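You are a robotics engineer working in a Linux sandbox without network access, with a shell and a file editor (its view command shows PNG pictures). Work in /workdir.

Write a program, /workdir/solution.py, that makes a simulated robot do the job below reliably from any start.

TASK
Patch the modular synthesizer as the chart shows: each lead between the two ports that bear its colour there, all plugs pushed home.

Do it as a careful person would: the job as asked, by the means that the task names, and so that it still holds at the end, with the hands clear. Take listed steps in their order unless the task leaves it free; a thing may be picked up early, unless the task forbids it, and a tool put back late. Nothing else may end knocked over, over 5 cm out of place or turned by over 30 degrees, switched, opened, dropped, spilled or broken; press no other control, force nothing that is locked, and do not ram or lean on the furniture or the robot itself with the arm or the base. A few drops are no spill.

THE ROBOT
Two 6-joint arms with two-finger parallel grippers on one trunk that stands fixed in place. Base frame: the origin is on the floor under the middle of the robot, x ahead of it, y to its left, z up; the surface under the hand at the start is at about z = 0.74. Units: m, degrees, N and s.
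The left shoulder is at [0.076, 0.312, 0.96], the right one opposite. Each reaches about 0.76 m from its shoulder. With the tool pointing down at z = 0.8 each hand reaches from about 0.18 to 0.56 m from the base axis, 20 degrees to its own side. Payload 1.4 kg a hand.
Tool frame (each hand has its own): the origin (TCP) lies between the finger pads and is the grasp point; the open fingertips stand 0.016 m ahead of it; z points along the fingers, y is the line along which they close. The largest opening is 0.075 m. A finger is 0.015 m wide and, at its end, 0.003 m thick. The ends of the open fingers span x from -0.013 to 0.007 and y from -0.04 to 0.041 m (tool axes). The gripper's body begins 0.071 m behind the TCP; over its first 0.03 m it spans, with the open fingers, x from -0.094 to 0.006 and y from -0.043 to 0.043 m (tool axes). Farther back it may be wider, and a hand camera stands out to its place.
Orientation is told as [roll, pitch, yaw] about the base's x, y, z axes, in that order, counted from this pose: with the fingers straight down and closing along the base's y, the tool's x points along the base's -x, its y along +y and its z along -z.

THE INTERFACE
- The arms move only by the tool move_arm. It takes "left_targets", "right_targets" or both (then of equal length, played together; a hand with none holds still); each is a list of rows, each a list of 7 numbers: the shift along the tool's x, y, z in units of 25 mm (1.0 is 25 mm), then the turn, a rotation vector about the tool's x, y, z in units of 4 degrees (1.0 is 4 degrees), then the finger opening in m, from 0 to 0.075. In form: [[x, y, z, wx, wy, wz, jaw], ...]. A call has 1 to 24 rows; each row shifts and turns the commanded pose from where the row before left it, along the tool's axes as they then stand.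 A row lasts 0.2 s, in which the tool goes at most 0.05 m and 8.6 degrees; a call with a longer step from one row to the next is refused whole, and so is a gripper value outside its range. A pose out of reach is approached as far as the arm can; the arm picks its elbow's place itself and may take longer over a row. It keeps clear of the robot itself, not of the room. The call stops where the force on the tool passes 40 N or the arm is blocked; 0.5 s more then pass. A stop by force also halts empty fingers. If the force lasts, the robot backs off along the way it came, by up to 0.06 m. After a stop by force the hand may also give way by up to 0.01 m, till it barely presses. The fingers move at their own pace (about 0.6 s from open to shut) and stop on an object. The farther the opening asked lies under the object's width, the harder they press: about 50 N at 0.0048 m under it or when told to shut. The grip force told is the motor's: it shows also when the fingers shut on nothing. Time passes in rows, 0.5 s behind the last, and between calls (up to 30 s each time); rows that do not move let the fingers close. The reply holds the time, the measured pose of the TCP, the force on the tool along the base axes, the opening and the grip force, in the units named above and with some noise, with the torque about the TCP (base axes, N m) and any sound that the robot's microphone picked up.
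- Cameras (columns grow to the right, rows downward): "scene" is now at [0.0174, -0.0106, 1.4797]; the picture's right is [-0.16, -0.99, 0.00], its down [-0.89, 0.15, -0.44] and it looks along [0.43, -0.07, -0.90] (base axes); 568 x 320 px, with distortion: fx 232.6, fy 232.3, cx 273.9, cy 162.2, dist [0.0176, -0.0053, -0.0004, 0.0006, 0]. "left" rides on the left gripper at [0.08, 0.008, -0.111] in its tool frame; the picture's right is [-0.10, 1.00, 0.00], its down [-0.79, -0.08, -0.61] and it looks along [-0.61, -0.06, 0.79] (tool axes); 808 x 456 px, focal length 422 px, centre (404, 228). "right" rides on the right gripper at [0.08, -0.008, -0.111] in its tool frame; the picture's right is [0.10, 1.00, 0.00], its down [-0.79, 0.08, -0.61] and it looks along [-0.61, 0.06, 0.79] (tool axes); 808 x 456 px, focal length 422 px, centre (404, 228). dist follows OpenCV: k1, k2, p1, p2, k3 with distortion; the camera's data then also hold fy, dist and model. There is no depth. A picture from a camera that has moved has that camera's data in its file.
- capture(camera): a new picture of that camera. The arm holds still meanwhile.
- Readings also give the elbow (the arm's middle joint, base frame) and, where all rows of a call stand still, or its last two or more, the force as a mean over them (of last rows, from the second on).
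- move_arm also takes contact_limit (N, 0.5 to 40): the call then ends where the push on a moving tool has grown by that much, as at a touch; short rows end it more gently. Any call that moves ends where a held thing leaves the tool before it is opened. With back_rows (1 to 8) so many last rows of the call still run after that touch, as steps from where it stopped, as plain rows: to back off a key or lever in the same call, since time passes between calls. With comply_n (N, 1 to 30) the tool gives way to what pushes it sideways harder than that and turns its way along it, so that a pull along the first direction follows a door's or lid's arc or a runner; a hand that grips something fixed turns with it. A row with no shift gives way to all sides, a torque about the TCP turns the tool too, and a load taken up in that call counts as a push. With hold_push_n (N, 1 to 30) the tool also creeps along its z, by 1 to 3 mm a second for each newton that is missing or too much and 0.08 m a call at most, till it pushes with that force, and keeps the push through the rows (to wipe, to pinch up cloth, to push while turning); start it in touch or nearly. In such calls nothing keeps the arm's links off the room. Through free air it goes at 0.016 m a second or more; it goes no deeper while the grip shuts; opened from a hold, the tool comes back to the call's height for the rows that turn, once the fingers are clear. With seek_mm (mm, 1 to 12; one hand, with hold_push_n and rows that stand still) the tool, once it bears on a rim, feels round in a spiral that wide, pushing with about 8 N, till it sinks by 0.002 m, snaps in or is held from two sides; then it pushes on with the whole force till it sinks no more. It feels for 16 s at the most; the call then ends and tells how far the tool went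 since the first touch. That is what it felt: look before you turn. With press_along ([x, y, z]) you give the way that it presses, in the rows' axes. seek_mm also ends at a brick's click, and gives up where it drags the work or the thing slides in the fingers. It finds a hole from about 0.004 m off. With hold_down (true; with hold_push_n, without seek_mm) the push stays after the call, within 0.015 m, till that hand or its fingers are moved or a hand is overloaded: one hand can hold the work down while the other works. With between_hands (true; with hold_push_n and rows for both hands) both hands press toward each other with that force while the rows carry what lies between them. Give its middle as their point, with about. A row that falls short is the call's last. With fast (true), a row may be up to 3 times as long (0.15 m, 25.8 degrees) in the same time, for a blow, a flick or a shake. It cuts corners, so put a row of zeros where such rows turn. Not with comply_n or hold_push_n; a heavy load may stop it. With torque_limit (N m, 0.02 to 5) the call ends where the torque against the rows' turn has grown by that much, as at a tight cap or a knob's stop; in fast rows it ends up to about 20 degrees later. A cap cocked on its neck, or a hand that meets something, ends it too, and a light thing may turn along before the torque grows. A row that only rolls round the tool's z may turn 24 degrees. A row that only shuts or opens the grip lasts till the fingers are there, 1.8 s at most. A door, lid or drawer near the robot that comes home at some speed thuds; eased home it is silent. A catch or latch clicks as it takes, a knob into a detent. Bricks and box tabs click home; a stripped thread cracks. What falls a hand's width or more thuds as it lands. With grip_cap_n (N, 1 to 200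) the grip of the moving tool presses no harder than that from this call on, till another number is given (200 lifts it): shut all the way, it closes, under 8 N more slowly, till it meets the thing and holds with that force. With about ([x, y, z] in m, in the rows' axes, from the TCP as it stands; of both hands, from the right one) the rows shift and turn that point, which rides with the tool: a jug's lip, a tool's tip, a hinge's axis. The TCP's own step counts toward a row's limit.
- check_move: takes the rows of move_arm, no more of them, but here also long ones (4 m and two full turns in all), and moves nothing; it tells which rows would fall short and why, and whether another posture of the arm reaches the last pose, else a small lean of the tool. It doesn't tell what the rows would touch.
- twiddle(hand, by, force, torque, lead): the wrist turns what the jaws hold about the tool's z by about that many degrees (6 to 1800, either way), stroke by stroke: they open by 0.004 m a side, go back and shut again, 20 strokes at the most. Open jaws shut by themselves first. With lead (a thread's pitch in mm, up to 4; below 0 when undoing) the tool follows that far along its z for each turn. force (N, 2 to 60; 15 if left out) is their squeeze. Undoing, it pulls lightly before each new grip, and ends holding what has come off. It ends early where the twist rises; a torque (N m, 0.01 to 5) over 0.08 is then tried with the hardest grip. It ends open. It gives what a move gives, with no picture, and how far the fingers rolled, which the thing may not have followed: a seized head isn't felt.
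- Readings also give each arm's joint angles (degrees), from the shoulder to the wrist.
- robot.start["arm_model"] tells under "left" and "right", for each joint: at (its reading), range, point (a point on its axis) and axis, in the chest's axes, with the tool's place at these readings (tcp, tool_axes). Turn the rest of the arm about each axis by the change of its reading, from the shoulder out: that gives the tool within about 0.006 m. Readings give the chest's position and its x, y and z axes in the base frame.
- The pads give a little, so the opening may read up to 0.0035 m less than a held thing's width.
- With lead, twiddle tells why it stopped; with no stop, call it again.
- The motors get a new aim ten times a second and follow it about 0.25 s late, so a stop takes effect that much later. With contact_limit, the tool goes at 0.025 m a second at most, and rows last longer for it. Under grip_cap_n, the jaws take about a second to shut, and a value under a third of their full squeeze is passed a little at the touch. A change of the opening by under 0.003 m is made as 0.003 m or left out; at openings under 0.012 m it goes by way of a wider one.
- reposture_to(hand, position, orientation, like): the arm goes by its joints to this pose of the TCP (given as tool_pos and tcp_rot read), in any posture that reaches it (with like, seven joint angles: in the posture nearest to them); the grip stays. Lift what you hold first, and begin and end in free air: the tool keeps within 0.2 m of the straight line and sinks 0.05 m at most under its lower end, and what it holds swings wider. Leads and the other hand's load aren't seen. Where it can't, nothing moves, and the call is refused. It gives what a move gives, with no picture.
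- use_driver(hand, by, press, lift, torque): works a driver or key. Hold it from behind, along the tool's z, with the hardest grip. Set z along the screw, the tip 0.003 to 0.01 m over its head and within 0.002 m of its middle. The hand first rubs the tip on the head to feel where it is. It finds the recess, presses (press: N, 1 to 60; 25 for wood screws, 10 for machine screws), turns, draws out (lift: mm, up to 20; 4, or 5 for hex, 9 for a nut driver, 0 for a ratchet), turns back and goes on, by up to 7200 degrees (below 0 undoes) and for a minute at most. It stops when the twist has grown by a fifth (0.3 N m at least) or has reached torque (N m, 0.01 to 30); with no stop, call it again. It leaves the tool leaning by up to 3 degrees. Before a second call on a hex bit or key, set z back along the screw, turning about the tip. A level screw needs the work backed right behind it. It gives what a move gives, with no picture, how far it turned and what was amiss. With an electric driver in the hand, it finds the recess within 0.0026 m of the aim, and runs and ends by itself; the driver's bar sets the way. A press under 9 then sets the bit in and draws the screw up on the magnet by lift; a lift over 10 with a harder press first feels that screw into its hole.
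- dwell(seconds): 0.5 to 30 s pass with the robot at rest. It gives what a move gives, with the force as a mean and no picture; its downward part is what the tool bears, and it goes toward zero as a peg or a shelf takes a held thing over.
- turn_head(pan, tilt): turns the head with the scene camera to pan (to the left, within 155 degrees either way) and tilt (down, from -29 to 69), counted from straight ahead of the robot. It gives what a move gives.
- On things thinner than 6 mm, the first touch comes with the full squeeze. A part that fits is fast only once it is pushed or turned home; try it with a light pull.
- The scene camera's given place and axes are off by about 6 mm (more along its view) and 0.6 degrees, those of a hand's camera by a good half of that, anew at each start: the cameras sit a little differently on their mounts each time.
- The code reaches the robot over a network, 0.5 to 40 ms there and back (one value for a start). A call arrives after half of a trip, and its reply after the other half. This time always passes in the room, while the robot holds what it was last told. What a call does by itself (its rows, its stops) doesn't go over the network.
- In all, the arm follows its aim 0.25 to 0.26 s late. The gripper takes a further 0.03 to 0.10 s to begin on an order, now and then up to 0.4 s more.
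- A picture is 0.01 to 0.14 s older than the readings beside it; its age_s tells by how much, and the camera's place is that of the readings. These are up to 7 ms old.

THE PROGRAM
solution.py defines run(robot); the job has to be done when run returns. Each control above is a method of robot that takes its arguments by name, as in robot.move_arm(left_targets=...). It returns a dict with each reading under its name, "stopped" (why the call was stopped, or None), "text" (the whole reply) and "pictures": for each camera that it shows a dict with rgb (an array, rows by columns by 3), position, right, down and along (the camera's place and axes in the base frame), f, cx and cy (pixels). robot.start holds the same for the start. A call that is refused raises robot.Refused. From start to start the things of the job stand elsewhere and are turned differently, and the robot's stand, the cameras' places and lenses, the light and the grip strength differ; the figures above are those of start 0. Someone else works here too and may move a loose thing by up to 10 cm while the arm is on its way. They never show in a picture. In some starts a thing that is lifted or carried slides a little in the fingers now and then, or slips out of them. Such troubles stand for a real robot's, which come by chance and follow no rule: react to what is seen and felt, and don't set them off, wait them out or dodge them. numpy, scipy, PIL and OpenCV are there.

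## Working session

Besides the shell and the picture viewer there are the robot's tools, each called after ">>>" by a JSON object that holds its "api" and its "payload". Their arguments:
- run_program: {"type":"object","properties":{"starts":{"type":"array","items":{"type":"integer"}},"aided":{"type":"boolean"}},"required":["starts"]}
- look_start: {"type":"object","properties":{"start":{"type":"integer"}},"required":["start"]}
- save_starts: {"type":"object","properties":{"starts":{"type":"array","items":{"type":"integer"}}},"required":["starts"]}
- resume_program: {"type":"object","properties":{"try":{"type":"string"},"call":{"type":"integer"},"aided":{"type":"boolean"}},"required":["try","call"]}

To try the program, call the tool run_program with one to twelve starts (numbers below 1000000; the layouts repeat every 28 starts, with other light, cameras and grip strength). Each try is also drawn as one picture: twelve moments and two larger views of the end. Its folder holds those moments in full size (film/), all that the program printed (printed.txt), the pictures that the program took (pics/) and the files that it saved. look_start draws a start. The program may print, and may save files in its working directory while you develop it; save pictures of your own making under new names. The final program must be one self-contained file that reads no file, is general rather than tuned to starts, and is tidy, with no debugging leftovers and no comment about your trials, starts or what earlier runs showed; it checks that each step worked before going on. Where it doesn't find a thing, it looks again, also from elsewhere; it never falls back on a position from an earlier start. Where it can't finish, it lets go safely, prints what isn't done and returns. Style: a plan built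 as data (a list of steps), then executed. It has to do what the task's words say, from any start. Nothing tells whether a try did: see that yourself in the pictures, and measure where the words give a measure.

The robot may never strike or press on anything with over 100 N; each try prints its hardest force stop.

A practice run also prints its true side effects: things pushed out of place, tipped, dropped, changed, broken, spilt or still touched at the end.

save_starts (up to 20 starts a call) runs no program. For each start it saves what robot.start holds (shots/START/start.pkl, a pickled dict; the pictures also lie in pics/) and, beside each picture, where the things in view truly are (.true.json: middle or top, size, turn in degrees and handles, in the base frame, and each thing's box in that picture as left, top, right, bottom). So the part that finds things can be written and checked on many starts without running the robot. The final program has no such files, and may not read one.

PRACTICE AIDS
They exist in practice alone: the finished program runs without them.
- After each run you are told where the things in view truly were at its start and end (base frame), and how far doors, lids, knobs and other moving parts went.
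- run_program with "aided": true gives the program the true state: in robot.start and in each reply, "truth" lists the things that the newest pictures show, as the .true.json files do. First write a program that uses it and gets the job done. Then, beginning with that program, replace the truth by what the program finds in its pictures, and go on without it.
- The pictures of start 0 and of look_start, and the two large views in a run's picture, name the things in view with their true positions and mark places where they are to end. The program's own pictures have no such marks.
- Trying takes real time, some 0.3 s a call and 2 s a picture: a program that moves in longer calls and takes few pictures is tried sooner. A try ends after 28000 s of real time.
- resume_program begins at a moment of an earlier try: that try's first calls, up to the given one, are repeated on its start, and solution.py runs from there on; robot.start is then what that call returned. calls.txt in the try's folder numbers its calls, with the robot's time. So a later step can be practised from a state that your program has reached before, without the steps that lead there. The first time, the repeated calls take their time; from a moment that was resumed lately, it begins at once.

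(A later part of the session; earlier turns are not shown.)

```bash
cd /workdir && wc -l src/*.py dev.py && cat src/a_geom.py src/b_panel.py
```

```text
  140 src/a_geom.py
  125 src/b_panel.py
  170 src/c_arm.py
  337 src/d_plug.py
   89 src/e_chart.py
  311 src/f_rig.py
  605 src/g_job.py
   84 dev.py
 1861 total
from collections import namedtuple

import numpy as np
import cv2
from scipy.interpolate import interp1d
from scipy.optimize import least_squares
from scipy.spatial.transform import Rotation

cv2.setNumThreads(1)

HANDS = ('left', 'right')
UP = np.array([0.0, 0.0, 1.0])


# ---------------------------------------------------------------- geometry

def unit(v):
    return v / np.sqrt(np.einsum('...i,...i', v, v) + 1e-20)[..., None]


def turn(rotvec):
    return cv2.Rodrigues(np.asarray(rotvec, float))[0]


def rotvec(R):
    return Rotation.from_matrix(R).as_rotvec()


def frame(R=None, p=(0, 0, 0)):
    T = np.eye(4)
    T[:3, :3] = np.eye(3) if R is None else R
    T[:3, 3] = p
    return T


def inverse(T):
    return frame(T[:3, :3].T, -T[:3, :3].T @ T[:3, 3])


def apply(T, points):
    return np.asarray(points, float) @ T[:3, :3].T + T[:3, 3]


def nudge(x):
    """The small motion given by a shift and a rotation vector."""
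    return frame(turn(x[3:6]), x[:3])


def gap(A, B):
    """Distance (m) and angle (degrees) between two poses."""
    return (np.linalg.norm(A[:3, 3] - B[:3, 3]),
            np.degrees(np.linalg.norm(rotvec(A[:3, :3].T @ B[:3, :3]))))


def tool_axes(roll, pitch, yaw):
    angles = Rotation.from_euler('xyz', [roll, pitch, yaw], degrees=True)
    return angles.as_matrix() @ np.diag([-1.0, 1.0, -1.0])


def tool_pose(reply, hand):
    return frame(tool_axes(*reply[hand + '_tcp_rot']), reply[hand + '_tool_pos'])


class View:
    """A picture with its camera; pose is the best estimate of where the camera truly was."""

    def __init__(self, picture):
        self.rgb = np.ascontiguousarray(picture['rgb'])
        self.gray = cv2.cvtColor(self.rgb, cv2.COLOR_RGB2GRAY).astype(np.float32)
        axes = np.array([picture['right'], picture['down'], picture['along']]).T
        self.told = frame(Rotation.from_matrix(axes).as_matrix(), picture['position'])
        self.pose = self.told.copy()
        self.f = np.array([picture['f'], picture.get('fy', picture['f'])], float)
        self.c = np.array([picture['cx'], picture['cy']], float) - 0.5
        self.dist = np.array(picture['dist'], float) if 'dist' in picture else None
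        self.size = np.array(self.gray.shape[::-1])
        self.cast, self.maps = np.array([0.03, 0.08], np.float32), {}
        self.free = self.frame_mask()       # 0 where something hides what is looked for

    def frame_mask(self):
        return np.pad(np.ones(self.size[::-1] - 4, np.float32), 2)

    def pixels(self, local):
        """Pixels of points given in the camera's frame."""
        xy = local[..., :2] / np.maximum(local[..., 2:], 1e-3)
        if self.dist is not None:
            k1, k2, p1, p2, k3 = self.dist
            xy = np.clip(xy, -2, 2)
            x, y = xy[..., 0], xy[..., 1]
            r2 = x * x + y * y
            k = 1 + r2 * (k1 + r2 * (k2 + r2 * k3))
            xy = np.stack([x * k + 2 * p1 * x * y + p2 * (r2 + 2 * x * x),
                           y * k + p1 * (r2 + 2 * y * y) + 2 * p2 * x * y], -1)
        return xy * self.f + self.c

    def project(self, points):
        return self.pixels(apply(inverse(self.pose), points))

    def inside(self, uv, margin=0):
        return np.all((uv >= margin) & (uv <= self.size - 1 - margin), -1)

    def rays(self, uv):
        xy = (np.asarray(uv, float) - self.c) / self.f
        return np.concatenate([xy, np.ones_like(xy[..., :1])], -1) @ self.pose[:3, :3].T

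    def on_level(self, uv, z):
        rays = self.rays(uv)
        return self.pose[:3, 3] + rays * (z - self.pose[2, 3]) / rays[..., 2:]


def sample(image, uv):
    """Bilinear values of an image at pixel places of any shape."""
    flat = np.asarray(uv, np.float32).reshape(-1, 2)
    n = len(flat)
    grid = np.zeros((-(-n // 1024) * 1024, 2), np.float32)
    grid[:n] = flat
    out = cv2.remap(image, grid.reshape(-1, 1024, 2), None, cv2.INTER_LINEAR, borderMode=cv2.BORDER_REPLICATE)
    return out.reshape((-1,) + image.shape[2:])[:n].reshape(np.shape(uv)[:-1] + image.shape[2:])


class Sheet:
    """A raster on a plane: rows run along the plane's x, columns along its y."""

    def __init__(self, x0, x1, y0, y1, pitch):
        self.origin, self.pitch = np.array([x0, y0]), pitch
        x, y = np.meshgrid(np.arange(x0, x1, pitch), np.arange(y0, y1, pitch), indexing='ij')
        self.points = np.stack([x, y, 0 * x], -1).astype(np.float32)

    def index(self, xy):
        return np.round((np.asarray(xy)[..., :2] - self.origin) / self.pitch).astype(int)

    def place(self, index):
        return self.origin + np.asarray(index) * self.pitch

    def draw(self, view, image, plane_in_camera):
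        """The image as it falls on the plane, and where it does."""
        local = apply(plane_in_camera, self.points)
        uv = view.pixels(local).astype(np.float32)
        seen = view.inside(uv) & (local[..., 2] > 0.02)
        return cv2.remap(image, uv, None, cv2.INTER_LINEAR, borderMode=cv2.BORDER_REPLICATE), seen


# ---------------------------------------------------------------- the synthesizer's panel
# Panel frame: the origin is in the middle of the front row of ports, x to the back, y to the left.

TABLE_Z = 0.74
PANEL_Z = TABLE_Z + 0.048
PORT_PITCH, ROW_PITCH = 0.0304, 0.036
PORTS = {(row, col): np.array([row * ROW_PITCH, (4.5 - col) * PORT_PITCH, 0.0])
         for row in range(2) for col in range(10)}
MODULE_TINTS = np.array([(215, 208, 190), (235, 208, 110), (190, 208, 208), (200, 215, 155), (235, 190, 160)])


def panel_sketch(points):
    """The rough look of the synthesizer from above, at points of the panel frame."""
    x, y = points[..., 0], points[..., 1]
    rgb = np.empty(x.shape + (3,), np.float32)
    rgb[:] = (70, 55, 45)
    face = (x > -0.024) & (x < 0.104) & (abs(y) < 5 * PORT_PITCH)
    rgb[face] = MODULE_TINTS[np.clip((2.5 - y / (2 * PORT_PITCH)).astype(int), 0, 4)][face]
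    across = y % PORT_PITCH - PORT_PITCH / 2
    for row, radius in ((0, 0.0057), (ROW_PITCH, 0.0057), (0.075, 0.009)):
        rgb[face & (np.hypot(x - row, across) < radius)] = 55
    return rgb


def opponent(rgb):
    """Log brightness and two colour differences, which a colour cast only shifts."""
    r, g, b = np.moveaxis(np.log(rgb.astype(np.float32) + 12), -1, 0)
    return np.stack([(r + g + b) / 3, 3 * (r - g), 1.5 * (g - b)], -1)


def find_panel_roughly(view):
    """The best match of the sketch in a picture: (score, panel pose)."""
    sheet = Sheet(0.10, 0.65, -0.42, 0.42, 0.003)
    rgb, _ = sheet.draw(view, view.rgb, inverse(view.pose) @ frame(p=(0, 0, PANEL_Z)))
    look = cv2.GaussianBlur(opponent(rgb), (0, 0), 1.0)
    stamp = Sheet(-0.029, 0.109, -0.162, 0.162, sheet.pitch)
    sketch = cv2.GaussianBlur(opponent(panel_sketch(stamp.points)), (0, 0), 1.0)
    best = (-1.0, None)
    for yaw in np.radians(np.arange(-45, 46, 3)):
        spin = frame(turn(UP * yaw), (0.37, 0, 0)) @ frame(p=(-0.37, 0, 0))
        cells = (apply(spin, sheet.points)[..., :2] - sheet.origin) / sheet.pitch
        turned = cv2.remap(look, cells[..., ::-1].astype(np.float32), None, cv2.INTER_LINEAR,
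                           borderMode=cv2.BORDER_REPLICATE)
        _, score, _, (col, row) = cv2.minMaxLoc(cv2.matchTemplate(turned, sketch, cv2.TM_CCOEFF_NORMED))
        if score > best[0]:
            best = (score, spin @ frame(p=(*(sheet.place((row, col)) - stamp.origin), PANEL_Z)))
    return best


def peak(scores):
    """The highest score of a map and its place to a fraction of a cell; no score on the map's rim."""
    _, top, _, (col, row) = cv2.minMaxLoc(scores)
    if not (0 < row < scores.shape[0] - 1 and 0 < col < scores.shape[1] - 1):
        return 0.0, np.zeros(2)
    lines = scores[row - 1:row + 2, col], scores[row, col - 1:col + 2]
    return top, np.array([row, col]) + [(a - c) / min(2 * (a - 2 * b + c), -1e-6) for a, b, c in lines]


def fit_plane_pose(view, guess, points, uv, trust):
    """The plane's pose in the camera from its points and their pixels, and which of them agree."""
    def misses(x, keep=slice(None)):
        return view.pixels(apply(guess @ nudge(x), points[keep])) - uv[keep]

    def solve(keep):
        return least_squares(lambda x: np.r_[misses(x, keep).ravel(), x[:3] * 30, x[3:] * trust], np.zeros(6),
                             loss='soft_l1', f_scale=0.4, x_scale=[0.01] * 3 + [0.05] * 3).x

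    keep = np.linalg.norm(misses(solve(slice(None))), axis=1) < 2.0
    if keep.sum() >= 4:
        x = solve(keep)
        return guess @ nudge(x), np.linalg.norm(misses(x), axis=1) < 1.2
    return guess, keep


class Panel:
    """Follows the panel in the hand cameras' pictures, by its ports and by the print learnt from a clear view."""

    def __init__(self):
        self.sheet = Sheet(-0.055, 0.130, -0.185, 0.185, 0.0005)
        ring = np.min([np.hypot(*np.moveaxis(self.sheet.points[..., :2] - p[:2], -1, 0)) for p in PORTS.values()], 0)
        self.face = cv2.GaussianBlur(np.where(ring < 0.0057, 60, 200).astype(np.float32), (0, 0), 1.2)
        self.marks = [(p[:2], (0.008, 0.008)) for p in PORTS.values()]
        self.learnt = False

    def learn(self, view, in_camera):
        self.face = self.sheet.draw(view, view.gray, in_camera)[0]
        self.marks += [(p[:2] - (0.0125, 0), (0.005, 0.013)) for p in PORTS.values()]
        self.marks += [(np.array([0.095, p[1]]), (0.005, 0.012)) for p in PORTS.values() if p[0] == 0]
        self.marks += [(np.array([-0.022, k * 2 * PORT_PITCH + PORT_PITCH]), (0.005, 0.011)) for k in range(-2, 2)]
        self.learnt = True

    def match(self, view, in_camera, reach):
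        """Marks found within reach of where they are expected: their places and their shifts on the plane."""
        gray, seen = self.sheet.draw(view, view.gray, in_camera)
        margin = int(reach / self.sheet.pitch)
        places, shifts = [], []
        for centre, half in self.marks:
            (r0, c0), (r1, c1) = self.sheet.index(centre - half), self.sheet.index(centre + half) + 1
            if not seen[r0:r1, c0:c1].all():
                continue
            window = gray[r0 - margin:r1 + margin, c0 - margin:c1 + margin]
            score, at = peak(cv2.matchTemplate(window, self.face[r0:r1, c0:c1], cv2.TM_CCOEFF_NORMED))
            if score > (0.7 if self.learnt else 0.55):
                places.append([*centre, 0])
                shifts.append([*((at - margin) * self.sheet.pitch), 0])
        return np.array(places).reshape(-1, 3), np.array(shifts).reshape(-1, 3)

    def locate(self, view, guess, trusted):
        """The panel's pose in the camera and the marks that bear it out; or None. A trusted guess has its tilt right."""
        pose = guess
        for reach in (0.014, 0.006, 0.003):
            places, shifts = self.match(view, pose, reach)
            if len(places) < 7:
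                return None
            apart = np.linalg.norm(shifts[:, None] - shifts[None], axis=2)
            alike = apart < 0.002 + 0.08 * np.linalg.norm(places[:, None] - places[None], axis=2)
            keep = alike.mean(1) > 0.6 * alike.mean(1).max()
            places, uv = places[keep], view.pixels(apply(pose, places + shifts))[keep]
            pose, agree = fit_plane_pose(view, guess if trusted else pose, places, uv, 40 if trusted else 6)
            if agree.sum() < 7:
                return None
        printed = ~np.isin(places[agree, 0], (0, ROW_PITCH))
        return (pose, places[agree]) if printed.sum() >= 3 or not self.learnt else None
```

```bash
cd /workdir && cat src/c_arm.py
```

```text
# ---------------------------------------------------------------- the arms' true geometry

FINGER_TIP = np.array([0.006, 0.0013, 0.016])      # the corner that the camera sees, beyond half the opening
LINK_MASSES = (1.0, 1.0, 0.45, 0.4, 0.9)
SAG_PER_NM = np.radians([0, 0.05, 0.05, 0.3, 0.6, 0])


class Linkage:
    """One arm's joints. The true angles differ from the read ones by offsets and by sag."""

    def __init__(self, start, hand):
        model = start['arm_model'][hand]
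        chest = frame(np.array(start['chest axes']).T, start['chest position'])
        self.used = [i for i, axis in enumerate(model['axis']) if np.linalg.norm(axis) > 0.5]
        self.rest = np.radians(model['at'])[self.used]
        self.limits = np.radians(model['range'])[self.used]
        self.pivots = apply(chest, np.array(model['point'])[self.used])
        self.axes = np.array([unit(chest[:3, :3] @ model['axis'][i]) for i in self.used])
        axes = Rotation.from_matrix(np.array(model['tool_axes']).T).as_matrix()
        self.tool = chest @ frame(axes, model['tcp'])
        self.camera = inverse(tool_pose(start, hand)) @ View(start['pictures'][hand]).told
        self.offsets, self.mount, self.base = np.zeros((3, 6))

    def seat(self):
        """How the whole arm truly stands off its told place."""
        return frame(p=self.pivots[0]) @ nudge(self.base) @ frame(p=-self.pivots[0])

    def chain(self, q, seat=np.eye(4)):
        R, t, pivots, axes = seat[:3, :3], seat[:3, 3], [], []
        for pivot, axis, angle in zip(self.pivots, self.axes, q - self.rest):
            pivots.append(R @ pivot + t)
            axes.append(R @ axis)
            R = R @ turn(axis * angle)
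            t = pivots[-1] - R @ pivot
        return frame(R, t) @ self.tool, np.array(pivots), np.array(axes)

    def sag(self, q):
        tool, pivots, axes = self.chain(q)
        centres = np.array([(pivots[1] + pivots[2]) / 2, (pivots[2] + pivots[3]) / 2, pivots[3], pivots[4],
                            apply(tool, (-0.04, 0, -0.1))])
        weights = np.outer(LINK_MASSES, -9.8 * UP)
        borne = np.array([2, 3, 3, 4, 6])[None] > np.arange(6)[:, None]
        moments = np.cross(centres[None] - pivots[:, None], weights[None]) * borne[..., None]
        return SAG_PER_NM * np.einsum('jmk,jk->j', moments, axes)

    def solve(self, pose, q):
        """Joint angles near q for a tool pose, whether or not they are in range; None if there are none."""
        for _ in range(40):
            tool, pivots, axes = self.chain(q)
            error = np.r_[pose[:3, 3] - tool[:3, 3], 0.2 * rotvec(pose[:3, :3] @ tool[:3, :3].T)]
            if np.abs(error).max() < 2e-5:
                return q
            J = np.vstack([np.cross(axes, tool[:3, 3] - pivots).T, 0.2 * axes.T])
            step = np.linalg.solve(J.T @ J + 1e-6 * np.eye(6), J.T @ error)
            q = np.clip(q + step * min(1, 0.5 / np.abs(step).max()), self.limits[:, 0] - 0.5, self.limits[:, 1] + 0.5)
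        return None

    def angles_for(self, true_pose, q):
        """The angles that are read when the tool truly has this pose."""
        pose = inverse(self.seat()) @ true_pose
        for seed in (q, *(np.r_[q[:5], roll] for roll in (0, -1.5, 1.5))):
            found = self.solve(pose, seed)
            if found is not None:
                return found - self.offsets - self.sag(found)
        return None

    def true_pose(self, q):
        return self.chain(q + self.offsets + self.sag(q), self.seat())[0]

    def camera_in_tool(self):
        return self.camera @ nudge(self.mount)

    def slack(self, q):
        """Degrees left to the nearest joint limit."""
        if q is None:
            return -90.0
        return np.degrees(np.minimum(q - self.limits[:, 0], self.limits[:, 1] - q).min())


def find_finger_tips(views, camera, opening):
    """The pixels of both open fingertips, from pictures of one hand with different backgrounds."""
    lightest = np.max([v.rgb.max(2) / np.percentile(v.gray, 80) for v in views], 0).astype(np.float32)
    tips = []
    for side in (-1, 1):
        corner = (FINGER_TIP + (0, opening / 2, 0)) * (1, side, 1)
        expected = views[0].pixels(apply(inverse(camera), corner))
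        grid = np.stack(np.meshgrid(np.arange(-32, 32, 0.25), np.arange(-30, 55, 0.25)), -1) + expected
        patch = sample(lightest, grid)
        dark = (patch < (np.percentile(patch[-60:], 15) + np.percentile(patch[:60], 30)) / 2).astype(np.uint8)
        _, labels = cv2.connectedComponents(dark)
        finger = labels == np.bincount(labels[-1], weights=dark[-1]).argmax()
        top = np.flatnonzero(finger.sum(1) >= 8)[0]
        cap = np.flatnonzero(finger[top + 10])
        if top < 4 or not 8 < len(cap) < 60:
            return None
        tips.append((corner, np.array([grid[0, cap, 0].mean(), grid[top, 0, 1]])))
    return tips


def twist_columns(points, pivots, axes):
    """How points move per radian about each axis: shape (points, 3, axes)."""
    return np.cross(axes[None], points[:, None] - pivots[None]).transpose(0, 2, 1)


def motion_columns(points, pose):
    """How points move with a small shift and turn along the axes of a pose: shape (points, 3, 6)."""
    shifts = np.broadcast_to(pose[:3, :3], (len(points), 3, 3))
    return np.concatenate([shifts, twist_columns(points, np.tile(pose[:3, 3], (3, 1)), pose[:3, :3].T)], 2)


class Calibration:
    """Fits the arms' joint offsets, seats and camera mounts, and the panel's pose, to all sightings of the panel."""
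    ARM_SPREAD = np.r_[np.radians([0.4, 0.4, 0.4, 3, 3, 3]), [0.003] * 3, np.radians([0.3] * 3),
                       [0.002] * 3, np.radians([0.6] * 3)]
    PANEL_SPREAD = np.r_[0.008, 0.008, 0.0005, np.radians([0.1, 0.1, 2])]

    def __init__(self, linkages):
        self.linkages = linkages
        self.sightings, self.tips = [], {hand: [] for hand in HANDS}
        self.rough, self.x = [], np.zeros(36)

    def place_panel(self, pose):
        """The panel stands at a new place, about here."""
        yaw = np.arctan2(pose[1, 0], pose[0, 0])
        self.rough.append(frame(turn(UP * yaw), (*pose[:2, 3], PANEL_Z)))
        self.x = np.r_[self.x, np.zeros(6)]

    def panel(self, k=-1):
        return self.rough[k] @ nudge(self.x[36:].reshape(-1, 6)[k])

    def add(self, hand, q, in_camera, places):
        values, vectors = np.linalg.eigh(np.cov(places[:, :2].T))
        spokes = np.c_[(vectors * np.sqrt(2 * np.abs(values))).T, [0, 0]]
        points = places.mean(0) + np.vstack([spokes, -spokes])
        self.sightings.append((hand, q + self.linkages[hand].sag(q), len(self.rough) - 1,
                               points, apply(in_camera, points)))

    def equations(self):
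        """Weighted linear equations (A, b) for a correction of all unknowns."""
        for hand, q, k, points, seen in self.sightings:
            link, first = self.linkages[hand], 18 * HANDS.index(hand)
            tool, pivots, axes = link.chain(q + link.offsets, link.seat())
            camera = tool @ link.camera_in_tool()
            seen, due = apply(camera, seen), apply(self.panel(k), points)
            A = np.zeros((len(points), 3, len(self.x)))
            A[..., first:first + 18] = np.concatenate([twist_columns(seen, pivots, axes), motion_columns(seen, camera),
                                                       motion_columns(seen, frame(p=link.pivots[0]))], 2)
            A[..., 36 + 6 * k:42 + 6 * k] = -motion_columns(due, self.panel(k))
            scale = np.hypot(0.001, np.std(due - seen))
            yield A.reshape(-1, len(self.x)) / scale, (due - seen).ravel() / scale
        for hand, tips in self.tips.items():
            camera, first = self.linkages[hand].camera_in_tool(), 18 * HANDS.index(hand) + 6
            for corner, ray in tips:
                local = apply(inverse(camera), corner)
                across = np.c_[np.eye(2), -ray] / 0.0002
                A = np.zeros((2, len(self.x)))
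                A[:, first:first + 6] = across @ motion_columns(local[None], frame())[0]
                yield A, across @ local

    def fit(self, rounds=3):
        weights = 1 / np.r_[self.ARM_SPREAD, self.ARM_SPREAD, np.tile(self.PANEL_SPREAD, len(self.rough))]
        for _ in range(rounds):
            As, bs = zip((np.diag(weights), -self.x * weights), *self.equations())
            A = np.vstack(As)
            self.x = self.x + np.linalg.solve(A.T @ A, A.T @ np.concatenate(bs))
            for hand, own in zip(HANDS, self.x[:36].reshape(2, 3, 6)):
                link = self.linkages[hand]
                link.offsets, link.mount, link.base = own
```

```bash
cd /workdir && cat src/d_plug.py src/e_chart.py
```

```text
# ---------------------------------------------------------------- plugs in pictures
# A plug is a pair (nose, way): the middle of the barrel's front face and the unit vector toward the pin's tip.
# A pair of arrays of them is a batch of guesses.

PIN, BARREL, RADIUS, PIN_RADIUS = 0.0138, 0.0252, 0.0053, 0.00175

# Hues are (log red/green, log green/blue) beside neutral grey, in full light and in shade.
LEAD_HUES = {'red': ((0.75, 0.02), (1.40, 0.30)), 'orange': ((0.47, 0.62), (0.70, 1.40)),
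             'yellow': ((0.13, 0.88), (0.28, 1.50)), 'green': ((-0.45, 0.44), (-0.65, 0.85)),
             'blue': ((-0.29, -0.35), (-0.60, -0.50)), 'purple': ((0.27, -0.46), (0.50, -0.50)),
             'white': ((-0.01, 0.01), (0.09, 0.16))}
OTHER_HUES = {'wood': ((0.21, 0.38), (0.31, 0.56)), 'cheek': ((0.33, 0.20), (0.42, 0.26)),
              'oscillator': ((0.10, 0.47), (0.13, 0.62)), 'filter': ((-0.11, -0.05), (-0.14, -0.04)),
              'envelope': ((-0.07, 0.17), (-0.09, 0.26)), 'amplifier': ((0.16, 0.10), (0.24, 0.16)),
              'cloth': ((-0.50, 0.05), (-0.80, 0.10))}


def middle(plug):
    return plug[0] - plug[1] * BARREL / 2


def tip_of(plug):
    return plug[0] + plug[1] * PIN


def carried(T, plug):
    return apply(T, plug[0]), plug[1] @ T[:3, :3].T


def hues(rgb):
    logs = np.log(np.asarray(rgb, np.float32) + 4)
    return logs[..., :2] - logs[..., 1:]


def likeness(view, colour):
    """How much each pixel looks like a lead of this colour, from 0 to 1."""
    if colour not in view.maps:
        rgb = cv2.GaussianBlur(view.rgb.astype(np.float32), (0, 0), 0.7)
        hue = hues(rgb) - view.cast

        def distance(ends):
            lit, span = np.float32(ends[0]), np.float32(np.subtract(*ends[::-1]))
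            a, b = hue[..., 0] - lit[0], hue[..., 1] - lit[1]
            share = np.clip((a * span[0] + b * span[1]) / (span @ span), 0, 1)
            return cv2.magnitude(a - share * span[0], b - share * span[1])

        others = {**LEAD_HUES, **OTHER_HUES}
        near = distance(others.pop(colour))
        rival = np.min([distance(ends) for ends in others.values()], 0)
        like = np.clip(0.5 + 1.5 * (rival - near) / (rival + near + 0.06), 0, 1)
        view.maps[colour] = like * np.clip((rgb.max(2) - 20) / 20, 0, 1)
    return view.maps[colour]


def edge_field(view):
    """For each pixel, how clear an edge is there, as a vector at twice the angle of its normal."""
    if 'edges' not in view.maps:
        rgb = cv2.GaussianBlur(view.rgb.astype(np.float32), (0, 0), 0.7)
        gx, gy = (cv2.Scharr(rgb, -1, *order) / 32 for order in ((1, 0), (0, 1)))
        xx, yy, xy = (gx * gx).mean(2), (gy * gy).mean(2), (gx * gy).mean(2)
        size = np.sqrt(xx + yy) + 1e-3
        usual = 1.2 * cv2.GaussianBlur(size, (0, 0), 3) + 0.025 * (cv2.GaussianBlur(view.gray, (0, 0), 4) + 30) + size / 2
        view.maps['edges'] = np.dstack([xx - yy, 2 * xy]) / (size * usual)[..., None]
    return view.maps['edges']


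def colour_cast(view, panel):
    """The camera's colour cast, from the tints of the panel's modules."""
    offs = []
    for k, name in ((2, 'filter'), (3, 'envelope'), (4, 'amplifier')):
        spots = [(x, (4 - 2 * k) * PORT_PITCH + y, 0)
                 for x in (0.011, 0.014, 0.05, 0.054) for y in (-0.025, -0.004, 0.004, 0.025)]
        offs.append(np.median(hues(sample(view.rgb, view.project(apply(panel, spots)))), 0) - OTHER_HUES[name][0])
    return np.median(offs, 0).astype(np.float32)


def outline_table():
    """Points round a plug's outline: places, tangents, weights, and whether they border its coloured body. The axes
    are: along the plug, across the line of sight, to the rim's foremost point, to its nearest, and forward as seen."""
    along, across, foremost, nearest, forward = np.eye(5)
    rows = []

    def arc(centre, radius, toward, angles, weight, on_body):
        for a in np.radians(np.r_[angles, np.negative(angles)]):
            rows.append((centre * along + radius * (np.sin(a) * across + np.cos(a) * toward),
                         np.cos(a) * across - np.sin(a) * toward, weight, on_body))

    for side in (1, -1):
        rows += [(-s * along + side * RADIUS * across, -side * along, 0.7, 1) for s in np.arange(0.002, BARREL, 0.0032)]
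        rows += [(-(BARREL + s) * along + side * (0.0042 - 0.12 * s) * across, -side * along - 0.12 * across, 0.7, 1)
                 for s in (0.003, 0.006, 0.009)]
        rows += [(s * along + side * PIN_RADIUS * across, -side * along, 0.9, 0) for s in (0.0055, 0.0075, 0.0095, 0.0115)]
    arc(0, RADIUS, foremost, (27, 38, 50), 1.3, 1)
    arc(-BARREL, RADIUS, foremost, (122,), 1.5, 1)
    arc(-BARREL, RADIUS, nearest, (12, 35), 1.0, 0)
    arc(PIN - PIN_RADIUS, PIN_RADIUS, forward, (15, 50), 1.2, 0)
    return (np.float32(column) for column in zip(*rows))


PLACES, TANGENTS, WEIGHTS, ON_BODY = outline_table()


def outlines(view, guesses):
    """The outlines of guessed plugs in a hand's picture: pixels, outward normals, and pixels per metre."""
    nose, way = (np.float32(part) for part in carried(inverse(view.pose), guesses))
    sight = unit(nose)
    facing = (way * sight).sum(1, keepdims=True)
    nearest = unit(facing * way - sight)
    axes = np.stack([way, unit(np.cross(way, sight)), np.where(facing < 0, -nearest, nearest), nearest,
                     unit(way - facing * sight)], 1)
    points, tangents = nose[:, None] + PLACES @ axes, TANGENTS @ axes
    depths = np.maximum(points[..., 2:], 0.02)
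    xy = points[..., :2] / depths
    normals = unit((tangents[..., :2] - xy * tangents[..., 2:])[..., ::-1] * np.float32([-1, 1]))
    return xy * np.float32(view.f) + np.float32(view.c), normals, np.float32(view.f[0]) / depths


def agreement(view, colour, guesses):
    """How the picture bears out guessed plugs: the sums of (edges, their weights, colour, its weights)."""
    uv, normals, scale = outlines(view, guesses)
    free = sample(view.free, uv) * WEIGHTS
    field, like = sample(edge_field(view), uv), likeness(view, colour)
    nx, ny = normals[..., 0], normals[..., 1]
    edges = field[..., 0] * (nx * nx - ny * ny) + field[..., 1] * 2 * nx * ny
    tint = sample(like, uv - normals * (scale * 0.0008 + 2.5)) - 0.6 * sample(like, uv + normals * (scale * 0.0008 + 1))
    return np.array([(edges * free).sum(1), free.sum(1), (tint * free) @ ON_BODY, free @ ON_BODY])


def plug_scores(views, colour, guesses):
    """How well guessed plugs agree with the pictures, up to about 1."""
    edges, edge_weights, tint, tint_weights = sum(agreement(view, colour, guesses) for view in views)
    return 0.65 * edges / (edge_weights + 4) + 0.45 * tint / (tint_weights + 4)


def plug_score(view, colour, plug):
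    return plug_scores([view], colour, (plug[0][None], plug[1][None]))[0]


def scatter(plug, shifts, tilts, count, seed=0):
    """Guesses round a plug, the first being the plug itself. The rows of shifts and tilts are standard deviations."""
    draws = np.random.default_rng(seed).normal(size=(2, count, 3))
    draws[:, 0] = 0
    ways = unit(plug[1] + draws[1] @ tilts)
    return middle(plug) + draws[0] @ shifts + ways * BARREL / 2, ways


def pick(guesses, k):
    return guesses[0][k], guesses[1][k]


def climb(merit, plug, shifts, tilts, rounds=7, count=150):
    """Improves a plug by ever closer guesses round it: (merit, plug)."""
    for k in range(rounds):
        guesses = scatter(plug, shifts * 0.72 ** k, tilts * 0.72 ** k, count, k)
        merits = merit(guesses)
        plug = pick(guesses, merits.argmax())
    return merits.max(), plug


def front_runners(merits, guesses, count, apart):
    """The best guesses whose ends lie apart from each other."""
    ends, merits = np.c_[tip_of(guesses), guesses[0] - guesses[1] * BARREL], merits.copy()
    for _ in range(count):
        k = merits.argmax()
        yield pick(guesses, k)
        merits[np.linalg.norm(ends - ends[k], axis=1) < apart] = -np.inf


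def best_of(results):
    return max(results, key=lambda result: result[0])


def sight_axes(view, plug):
    """Unit vectors across the plug as the camera sees it, along it, and away from the camera."""
    away = unit(middle(plug) - view.pose[:3, 3])
    across = unit(np.cross(plug[1], away))
    return np.array([across, np.cross(away, across), away])


def spot_plugs(view, colour, level):
    """Likely plugs of a colour, taken to lie at about the height level(point): a list of (score, plug), best first."""
    if colour == 'white':
        pale = view.rgb.min(2)
        view.maps[colour] = likeness(view, colour) * np.float32(np.clip(4 * pale.astype(float) / (cv2.medianBlur(pale, 121) + 5.0) - 4.3, 0, 1))
    thickness = cv2.distanceTransform(np.uint8(likeness(view, colour) > 0.5), cv2.DIST_L2, 5)
    headings, shifts = np.mgrid[0:2 * np.pi:np.pi / 36, 0.004:0.0221:0.0015].reshape(2, -1)
    ways = np.c_[np.cos(headings), np.sin(headings), 0 * headings]
    found = []
    for _ in range(40):
        _, depth, _, uv = cv2.minMaxLoc(thickness)
        if depth < 2.5:
            break
        cv2.circle(thickness, uv, int(max(depth * 1.5, 3)), 0, -1)
        point = view.on_level(uv, level(view.on_level(uv, PANEL_Z)))
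        distance = apply(inverse(view.pose), point)[2]
        if distance < 0.05 or not 0.5 < depth * distance / (view.f[0] * RADIUS) < 1.7:
            continue

        def merit(guesses):
            off_level = ((middle(guesses)[:, 2] - point[2]) / 0.004) ** 2 + (guesses[1][:, 2] / 0.1) ** 2
            return plug_scores([view], colour, guesses) - 0.01 * off_level

        guesses = point + shifts[:, None] * ways, ways
        merits = merit(guesses)
        if merits.max() > 0.28:
            plug = pick(guesses, merits.argmax())
            found.append(climb(merit, plug, sight_axes(view, plug) * [[0.0006], [0.0012], [0.002]], np.diag([0.05, 0.05, 0.02])))
    distinct = []
    for score, plug in sorted(found, key=lambda item: -item[0]):
        if all(np.linalg.norm(middle(plug) - middle(other)) > 0.016 for _, other in distinct):
            distinct.append((score, plug))
    return distinct


def find_hanging(view, colour, expected, spread, lean):
    """The best hanging plug within about a spread (m) and a lean of an expected one: (score, plug). Its size tells
    how far off it is."""
    centre, across = middle(expected), sight_axes(view, (expected[0], -UP))[0]
    way = unit(across * (across @ expected[1]) + UP * expected[1][2])

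    def merit(guesses):
        doubts = np.c_[(middle(guesses) - centre) / spread, (guesses[1] - way) / lean]
        return plug_scores([view], colour, guesses) - 0.02 * np.linalg.norm(doubts, axis=1)

    start = centre + way * BARREL / 2, way
    axes = sight_axes(view, start)
    guesses = scatter(start, axes * spread * [[1.2], [0.7], [0.7]], axes * [[lean], [0], [0]], int(1e6 * spread))
    results = []
    for plug in front_runners(merit(guesses), guesses, 8, 0.005):
        axes = sight_axes(view, plug)
        results.append(climb(merit, plug, axes * [[0.001], [0.0015], [0.008]], axes * [[0.05], [0], [0.1]], 9))
    return best_of(results)


def find_standing(view, colour, spot):
    """The best plug that stands in the port at a spot: (score, how far it is from home)."""
    heights = np.arange(-0.001, 0.0105, 0.0005)
    scores = plug_scores([view], colour, (spot + np.outer(heights, UP), np.tile(-UP, (len(heights), 1))))
    scores -= 12 * np.abs(heights)
    return scores.max(), heights[scores.argmax()]


def cord_across(view, colours, spot):
    """The way in which to brush a cord of these colours off the port at a spot; None if none lies there."""
    offsets = Sheet(-0.009, 0.009, -0.009, 0.009, 0.0005).points.reshape(-1, 3)
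    offsets = offsets[np.linalg.norm(offsets, axis=1) < 0.009]
    uv = view.project(spot + offsets + UP * 0.002)
    covered = [offsets[sample(likeness(view, colour) * view.free, uv) > 0.7, :2] for colour in colours]
    cord = max(covered, key=len, default=[])
    if len(cord) > 30: LOG('   cord', len(cord))
    if len(cord) < 80:
        return None
    across = np.linalg.eigh(np.cov(cord.T))[1][:, 0]
    return np.r_[across * np.copysign(1, across @ cord.mean(0)), 0]


def mask_fingers(view, hands, point):
    """Notes where the hands (tool pose, opening) hide from the camera what lies as far off as the point."""
    grid = np.stack(np.meshgrid(*(np.arange(0, n, 2) for n in view.size)), -1) + 0.5
    near = np.linalg.norm(grid - view.project(point), axis=2) < 130
    eye = view.pose[:3, 3]
    points = eye + view.rays(grid[near]) * apply(inverse(view.pose), point)[2]
    hidden = np.zeros(near.shape, bool)
    for tool, opening in hands:
        start, local = apply(inverse(tool), eye), apply(inverse(tool), points)
        x, y, z = np.float32(local[:, None] + np.linspace(0, 0.9, 40)[:, None] ** 2 * (start - local)[:, None]).T
        back, out = 0.017 - z, np.abs(y) - opening / 2
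        finger = (back > 0) & (back < 0.09) & (x < 0.008) & (x > -0.008 - 0.55 * back) & (out > -0.001)
        body = (back > 0.08) & (back < 0.2) & (x < 0.012) & (x > -0.095) & (out < 0.045)
        hidden[near] |= (finger & (out < 0.005 + 0.33 * back) | body).any(0)
    view.free = view.frame_mask() * cv2.resize(np.float32(~hidden), tuple(view.size))


# ---------------------------------------------------------------- plugs in the fingers
# A hold is a plug in the tool frame. Its slant is the angle from the fingers' direction toward the hand's camera.

PAD = np.array([-0.004, 0.0, 0.012])        # the middle of the pads' contact with a plug that was picked off a surface
DEEP_PAD = np.array([-0.004, 0.0, 0.011])  # the same for a plug that was taken in the air


def hold_at(slant, ahead=0.015, pad=PAD):
    way = np.array([np.sin(np.radians(slant)), 0, np.cos(np.radians(slant))])
    return pad + way * ahead, way


def slant_of(hold):
    return np.degrees(np.arctan2(hold[1][0], hold[1][2]))


def grip_of(hold):
    """How far the nose stands ahead of the pads' middle, and how far the plug's axis passes outside of it."""
    offset = hold[0] - PAD
    return offset @ hold[1], offset @ (-hold[1][2], 0, hold[1][0])


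def firmly_held(hold, slants, leeway=0.0):
    ahead, outside = grip_of(hold)
    return (slants[0] <= slant_of(hold) <= slants[1]
            and abs(ahead - 0.0165) < 0.0065 + leeway and abs(outside + 0.001) < 0.0075 + leeway)


def swivelled(hold, slant):
    """The hold after the plug has turned between the pads to this slant."""
    ahead = grip_of(hold)[0]
    return hold_at(slant, ahead, hold[0] - hold[1] * ahead)


def fit_hold(views, colour, tool, hold, spread):
    """The hold that the views show, within spreads (m along the plug, m across it, degrees) of an expected one: (score, hold)."""
    axes = np.array([hold[1], (0, 1, 0), np.cross(hold[1], (0, 1, 0))])
    slides, swings = np.array([spread[0], 0.0007, spread[1]]), np.array([1, 0.015, np.radians(spread[2])])

    def merit(holds):
        doubts = np.c_[(middle(holds) - middle(hold) * (1, 0, 1)) @ axes.T / slides,
                       (holds[1] - hold[1] * (1, 0, 1)) @ axes.T / swings]
        return plug_scores(views, colour, carried(tool, holds)) - 0.03 * np.linalg.norm(doubts, axis=1)

    guesses = scatter(hold, axes * (slides * (1.3, 0.4, 1.3))[:, None], axes * (swings * (0, 0, 1.3))[:, None], 6000)
    return best_of(climb(merit, start, np.diag([0.0007, 0.0004, 0.0007]), np.diag([0.04, 0.01, 0.04]))
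                   for start in front_runners(merit(guesses), guesses, 5, 0.003))


def gripping(plug, hold, heading):
    """The tool pose that has the plug in this hold, with the fingers pointing as nearly along heading as can be."""
    def axes(way, toward):
        side = unit(np.cross(way, toward))
        return np.c_[way, side, np.cross(way, side)]

    R = axes(plug[1], heading) @ axes(hold[1], (-hold[1][2], 0, hold[1][0])).T
    return frame(R, plug[0] - R @ hold[0])


def picking(plug, hold):
    """The tool pose that picks up a lying plug in this hold."""
    return gripping((plug[0], unit(plug[1] * (1, 1, 0))), hold, -UP * np.sign(hold[1][0]))


# ---------------------------------------------------------------- the chart
# Chart frame: like the panel's, of which the chart's diagram is an enlargement; the card leans back.

CHART_SCALE, CHART_LEAN, CHART_FOOT = 1.25, np.radians(60), 0.146
CARD = np.array([(-0.135, -0.205, -0.03), (0.162, 0.205, 0.0)])
DOT_HUES = {'red': (0.98, 0.08), 'orange': (0.53, 0.82), 'yellow': (0.13, 1.05), 'green': (-0.53, 0.45),
            'blue': (-0.42, -0.45), 'purple': (0.27, -0.54)}


def chart_pose(x, y, yaw):
    axes = turn(UP * yaw) @ turn((0, -CHART_LEAN, 0))
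    return frame(axes, np.array([x, y, TABLE_Z]) + axes[:, 0] * CHART_FOOT)


def chart_sketch(points):
    """The rough look of the chart's diagram, whatever its leads are."""
    x, y = points[..., 0] / CHART_SCALE, points[..., 1] / CHART_SCALE
    rgb = np.empty(x.shape + (3,), np.float32)
    rgb[:] = (220, 212, 190)
    inset = np.minimum(0.065 - abs(x - 0.040), 5 * PORT_PITCH - abs(y))
    rgb[inset > 0] = MODULE_TINTS[np.clip((2.5 - y / (2 * PORT_PITCH)).astype(int), 0, 4)][inset > 0]
    rgb[abs(inset) < 0.0012] = 60
    return rgb


def find_chart(view):
    """The best match of the chart's sketch in a picture: (score, chart pose)."""
    sheet, stamp = Sheet(-0.11, 0.22, -0.42, 0.42, 0.003), Sheet(-0.039, 0.141, -0.201, 0.201, 0.003)
    sketch = cv2.GaussianBlur(opponent(chart_sketch(stamp.points)), (0, 0), 1.0) * np.float32([0.5, 1, 1])
    colours = opponent(cv2.GaussianBlur(view.rgb, (0, 0), 1.5)) * np.float32([0.5, 1, 1])

    def match(x, yaw):
        pose = chart_pose(x, 0, yaw)
        look = sheet.draw(view, colours, inverse(view.pose) @ pose)[0]
        _, score, _, (col, row) = cv2.minMaxLoc(cv2.matchTemplate(look, sketch, cv2.TM_CCOEFF_NORMED))
        return score, x, yaw, pose @ frame(p=(*(sheet.place((row, col)) - stamp.origin), 0))

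    best = (-1.0, 0.54, 0.0, None)
    for spans in ((0.12, 0.45), (0.04, 0.15), (0.012, 0.05)):
        best = max((match(best[1] + a * spans[0], best[2] + b * spans[1])
                    for a in np.linspace(-1, 1, 5) for b in np.linspace(-1, 1, 5)), key=lambda m: m[0])
    return best[0], best[3]


def stood_on_table(chart, eye):
    """The chart moved along the line of sight till its foot is on the table."""
    sight = chart[:3, 3] - eye
    return frame(p=sight * (chart_pose(0, 0, 0)[2, 3] - chart[2, 3]) / min(sight[2], -0.1)) @ chart


def behind_chart(chart, eye, point):
    """Whether the card stands between an eye and a point."""
    eye, point = apply(inverse(chart), [eye, point])
    crossing = eye + (point - eye) * eye[2] / (eye[2] - point[2])
    return point[2] < 0.01 and np.all((crossing[:2] > CARD[0, :2] - 0.02) & (crossing[:2] < CARD[1, :2] + 0.02))


def read_dots(view, chart):
    """The chart's leads as {colour: two ports}, or None unless each colour marks just two."""
    sheet = Sheet(-0.03, 0.075, -0.2, 0.2, 0.001)
    rgb, seen = sheet.draw(view, view.rgb, inverse(view.pose) @ chart)
    look = opponent(rgb)
    disc = cv2.getStructuringElement(cv2.MORPH_ELLIPSE, (13, 13)).astype(np.float32)
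    rim = cv2.getStructuringElement(cv2.MORPH_ELLIPSE, (21, 21)).astype(np.float32)
    rim -= np.pad(cv2.getStructuringElement(cv2.MORPH_ELLIPSE, (17, 17)), 2)
    standing_out = np.linalg.norm(cv2.filter2D(look, -1, disc / disc.sum()) - cv2.filter2D(look, -1, rim / rim.sum()), axis=2)
    places = np.array(list(PORTS.values()))[:, :2] * CHART_SCALE
    shifts, skews = np.mgrid[-8:9, -8:9].reshape(2, -1).T * sheet.pitch, np.mgrid[-4:5, -4:5].reshape(2, -1).T * 0.008
    cells = sheet.index(places + shifts[:, None, None] + skews[:, None] * places[:, 1:]).reshape(-1, len(PORTS), 2)
    fits = np.sqrt(standing_out[cells[..., 0], cells[..., 1]]).sum(1)
    leads = {}
    for port, (row, col) in zip(PORTS, cells[fits.argmax()]):
        if not seen[row, col]:
            return None
        dot = rgb[row - 6:row + 7, col - 6:col + 7][disc > 0]
        light = dot.max(1) / np.percentile(rgb[row - 12:row + 13, col - 12:col + 13].max(2), 70)
        hue = hues(dot) - view.cast
        tinted = np.linalg.norm(hue, axis=1) > 0.3
        nearest = np.linalg.norm(hue[:, None] - list(DOT_HUES.values()), axis=2).argmin(1)
        votes = {name: (tinted & (nearest == k)).sum() for k, name in enumerate(DOT_HUES)}
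        votes.update({'white': (~tinted & (light > 0.8)).sum(), 'black': (~tinted & (light < 0.45)).sum()})
        colour = max(votes, key=votes.get)
        if colour != 'black':
            leads.setdefault(colour, []).append(port)
    if leads and all(len(ports) == 2 for ports in leads.values()):
        return {colour: tuple(sorted(leads[colour], key=lambda port: port[::-1])) for colour in LEAD_HUES if colour in leads}
    return None
```

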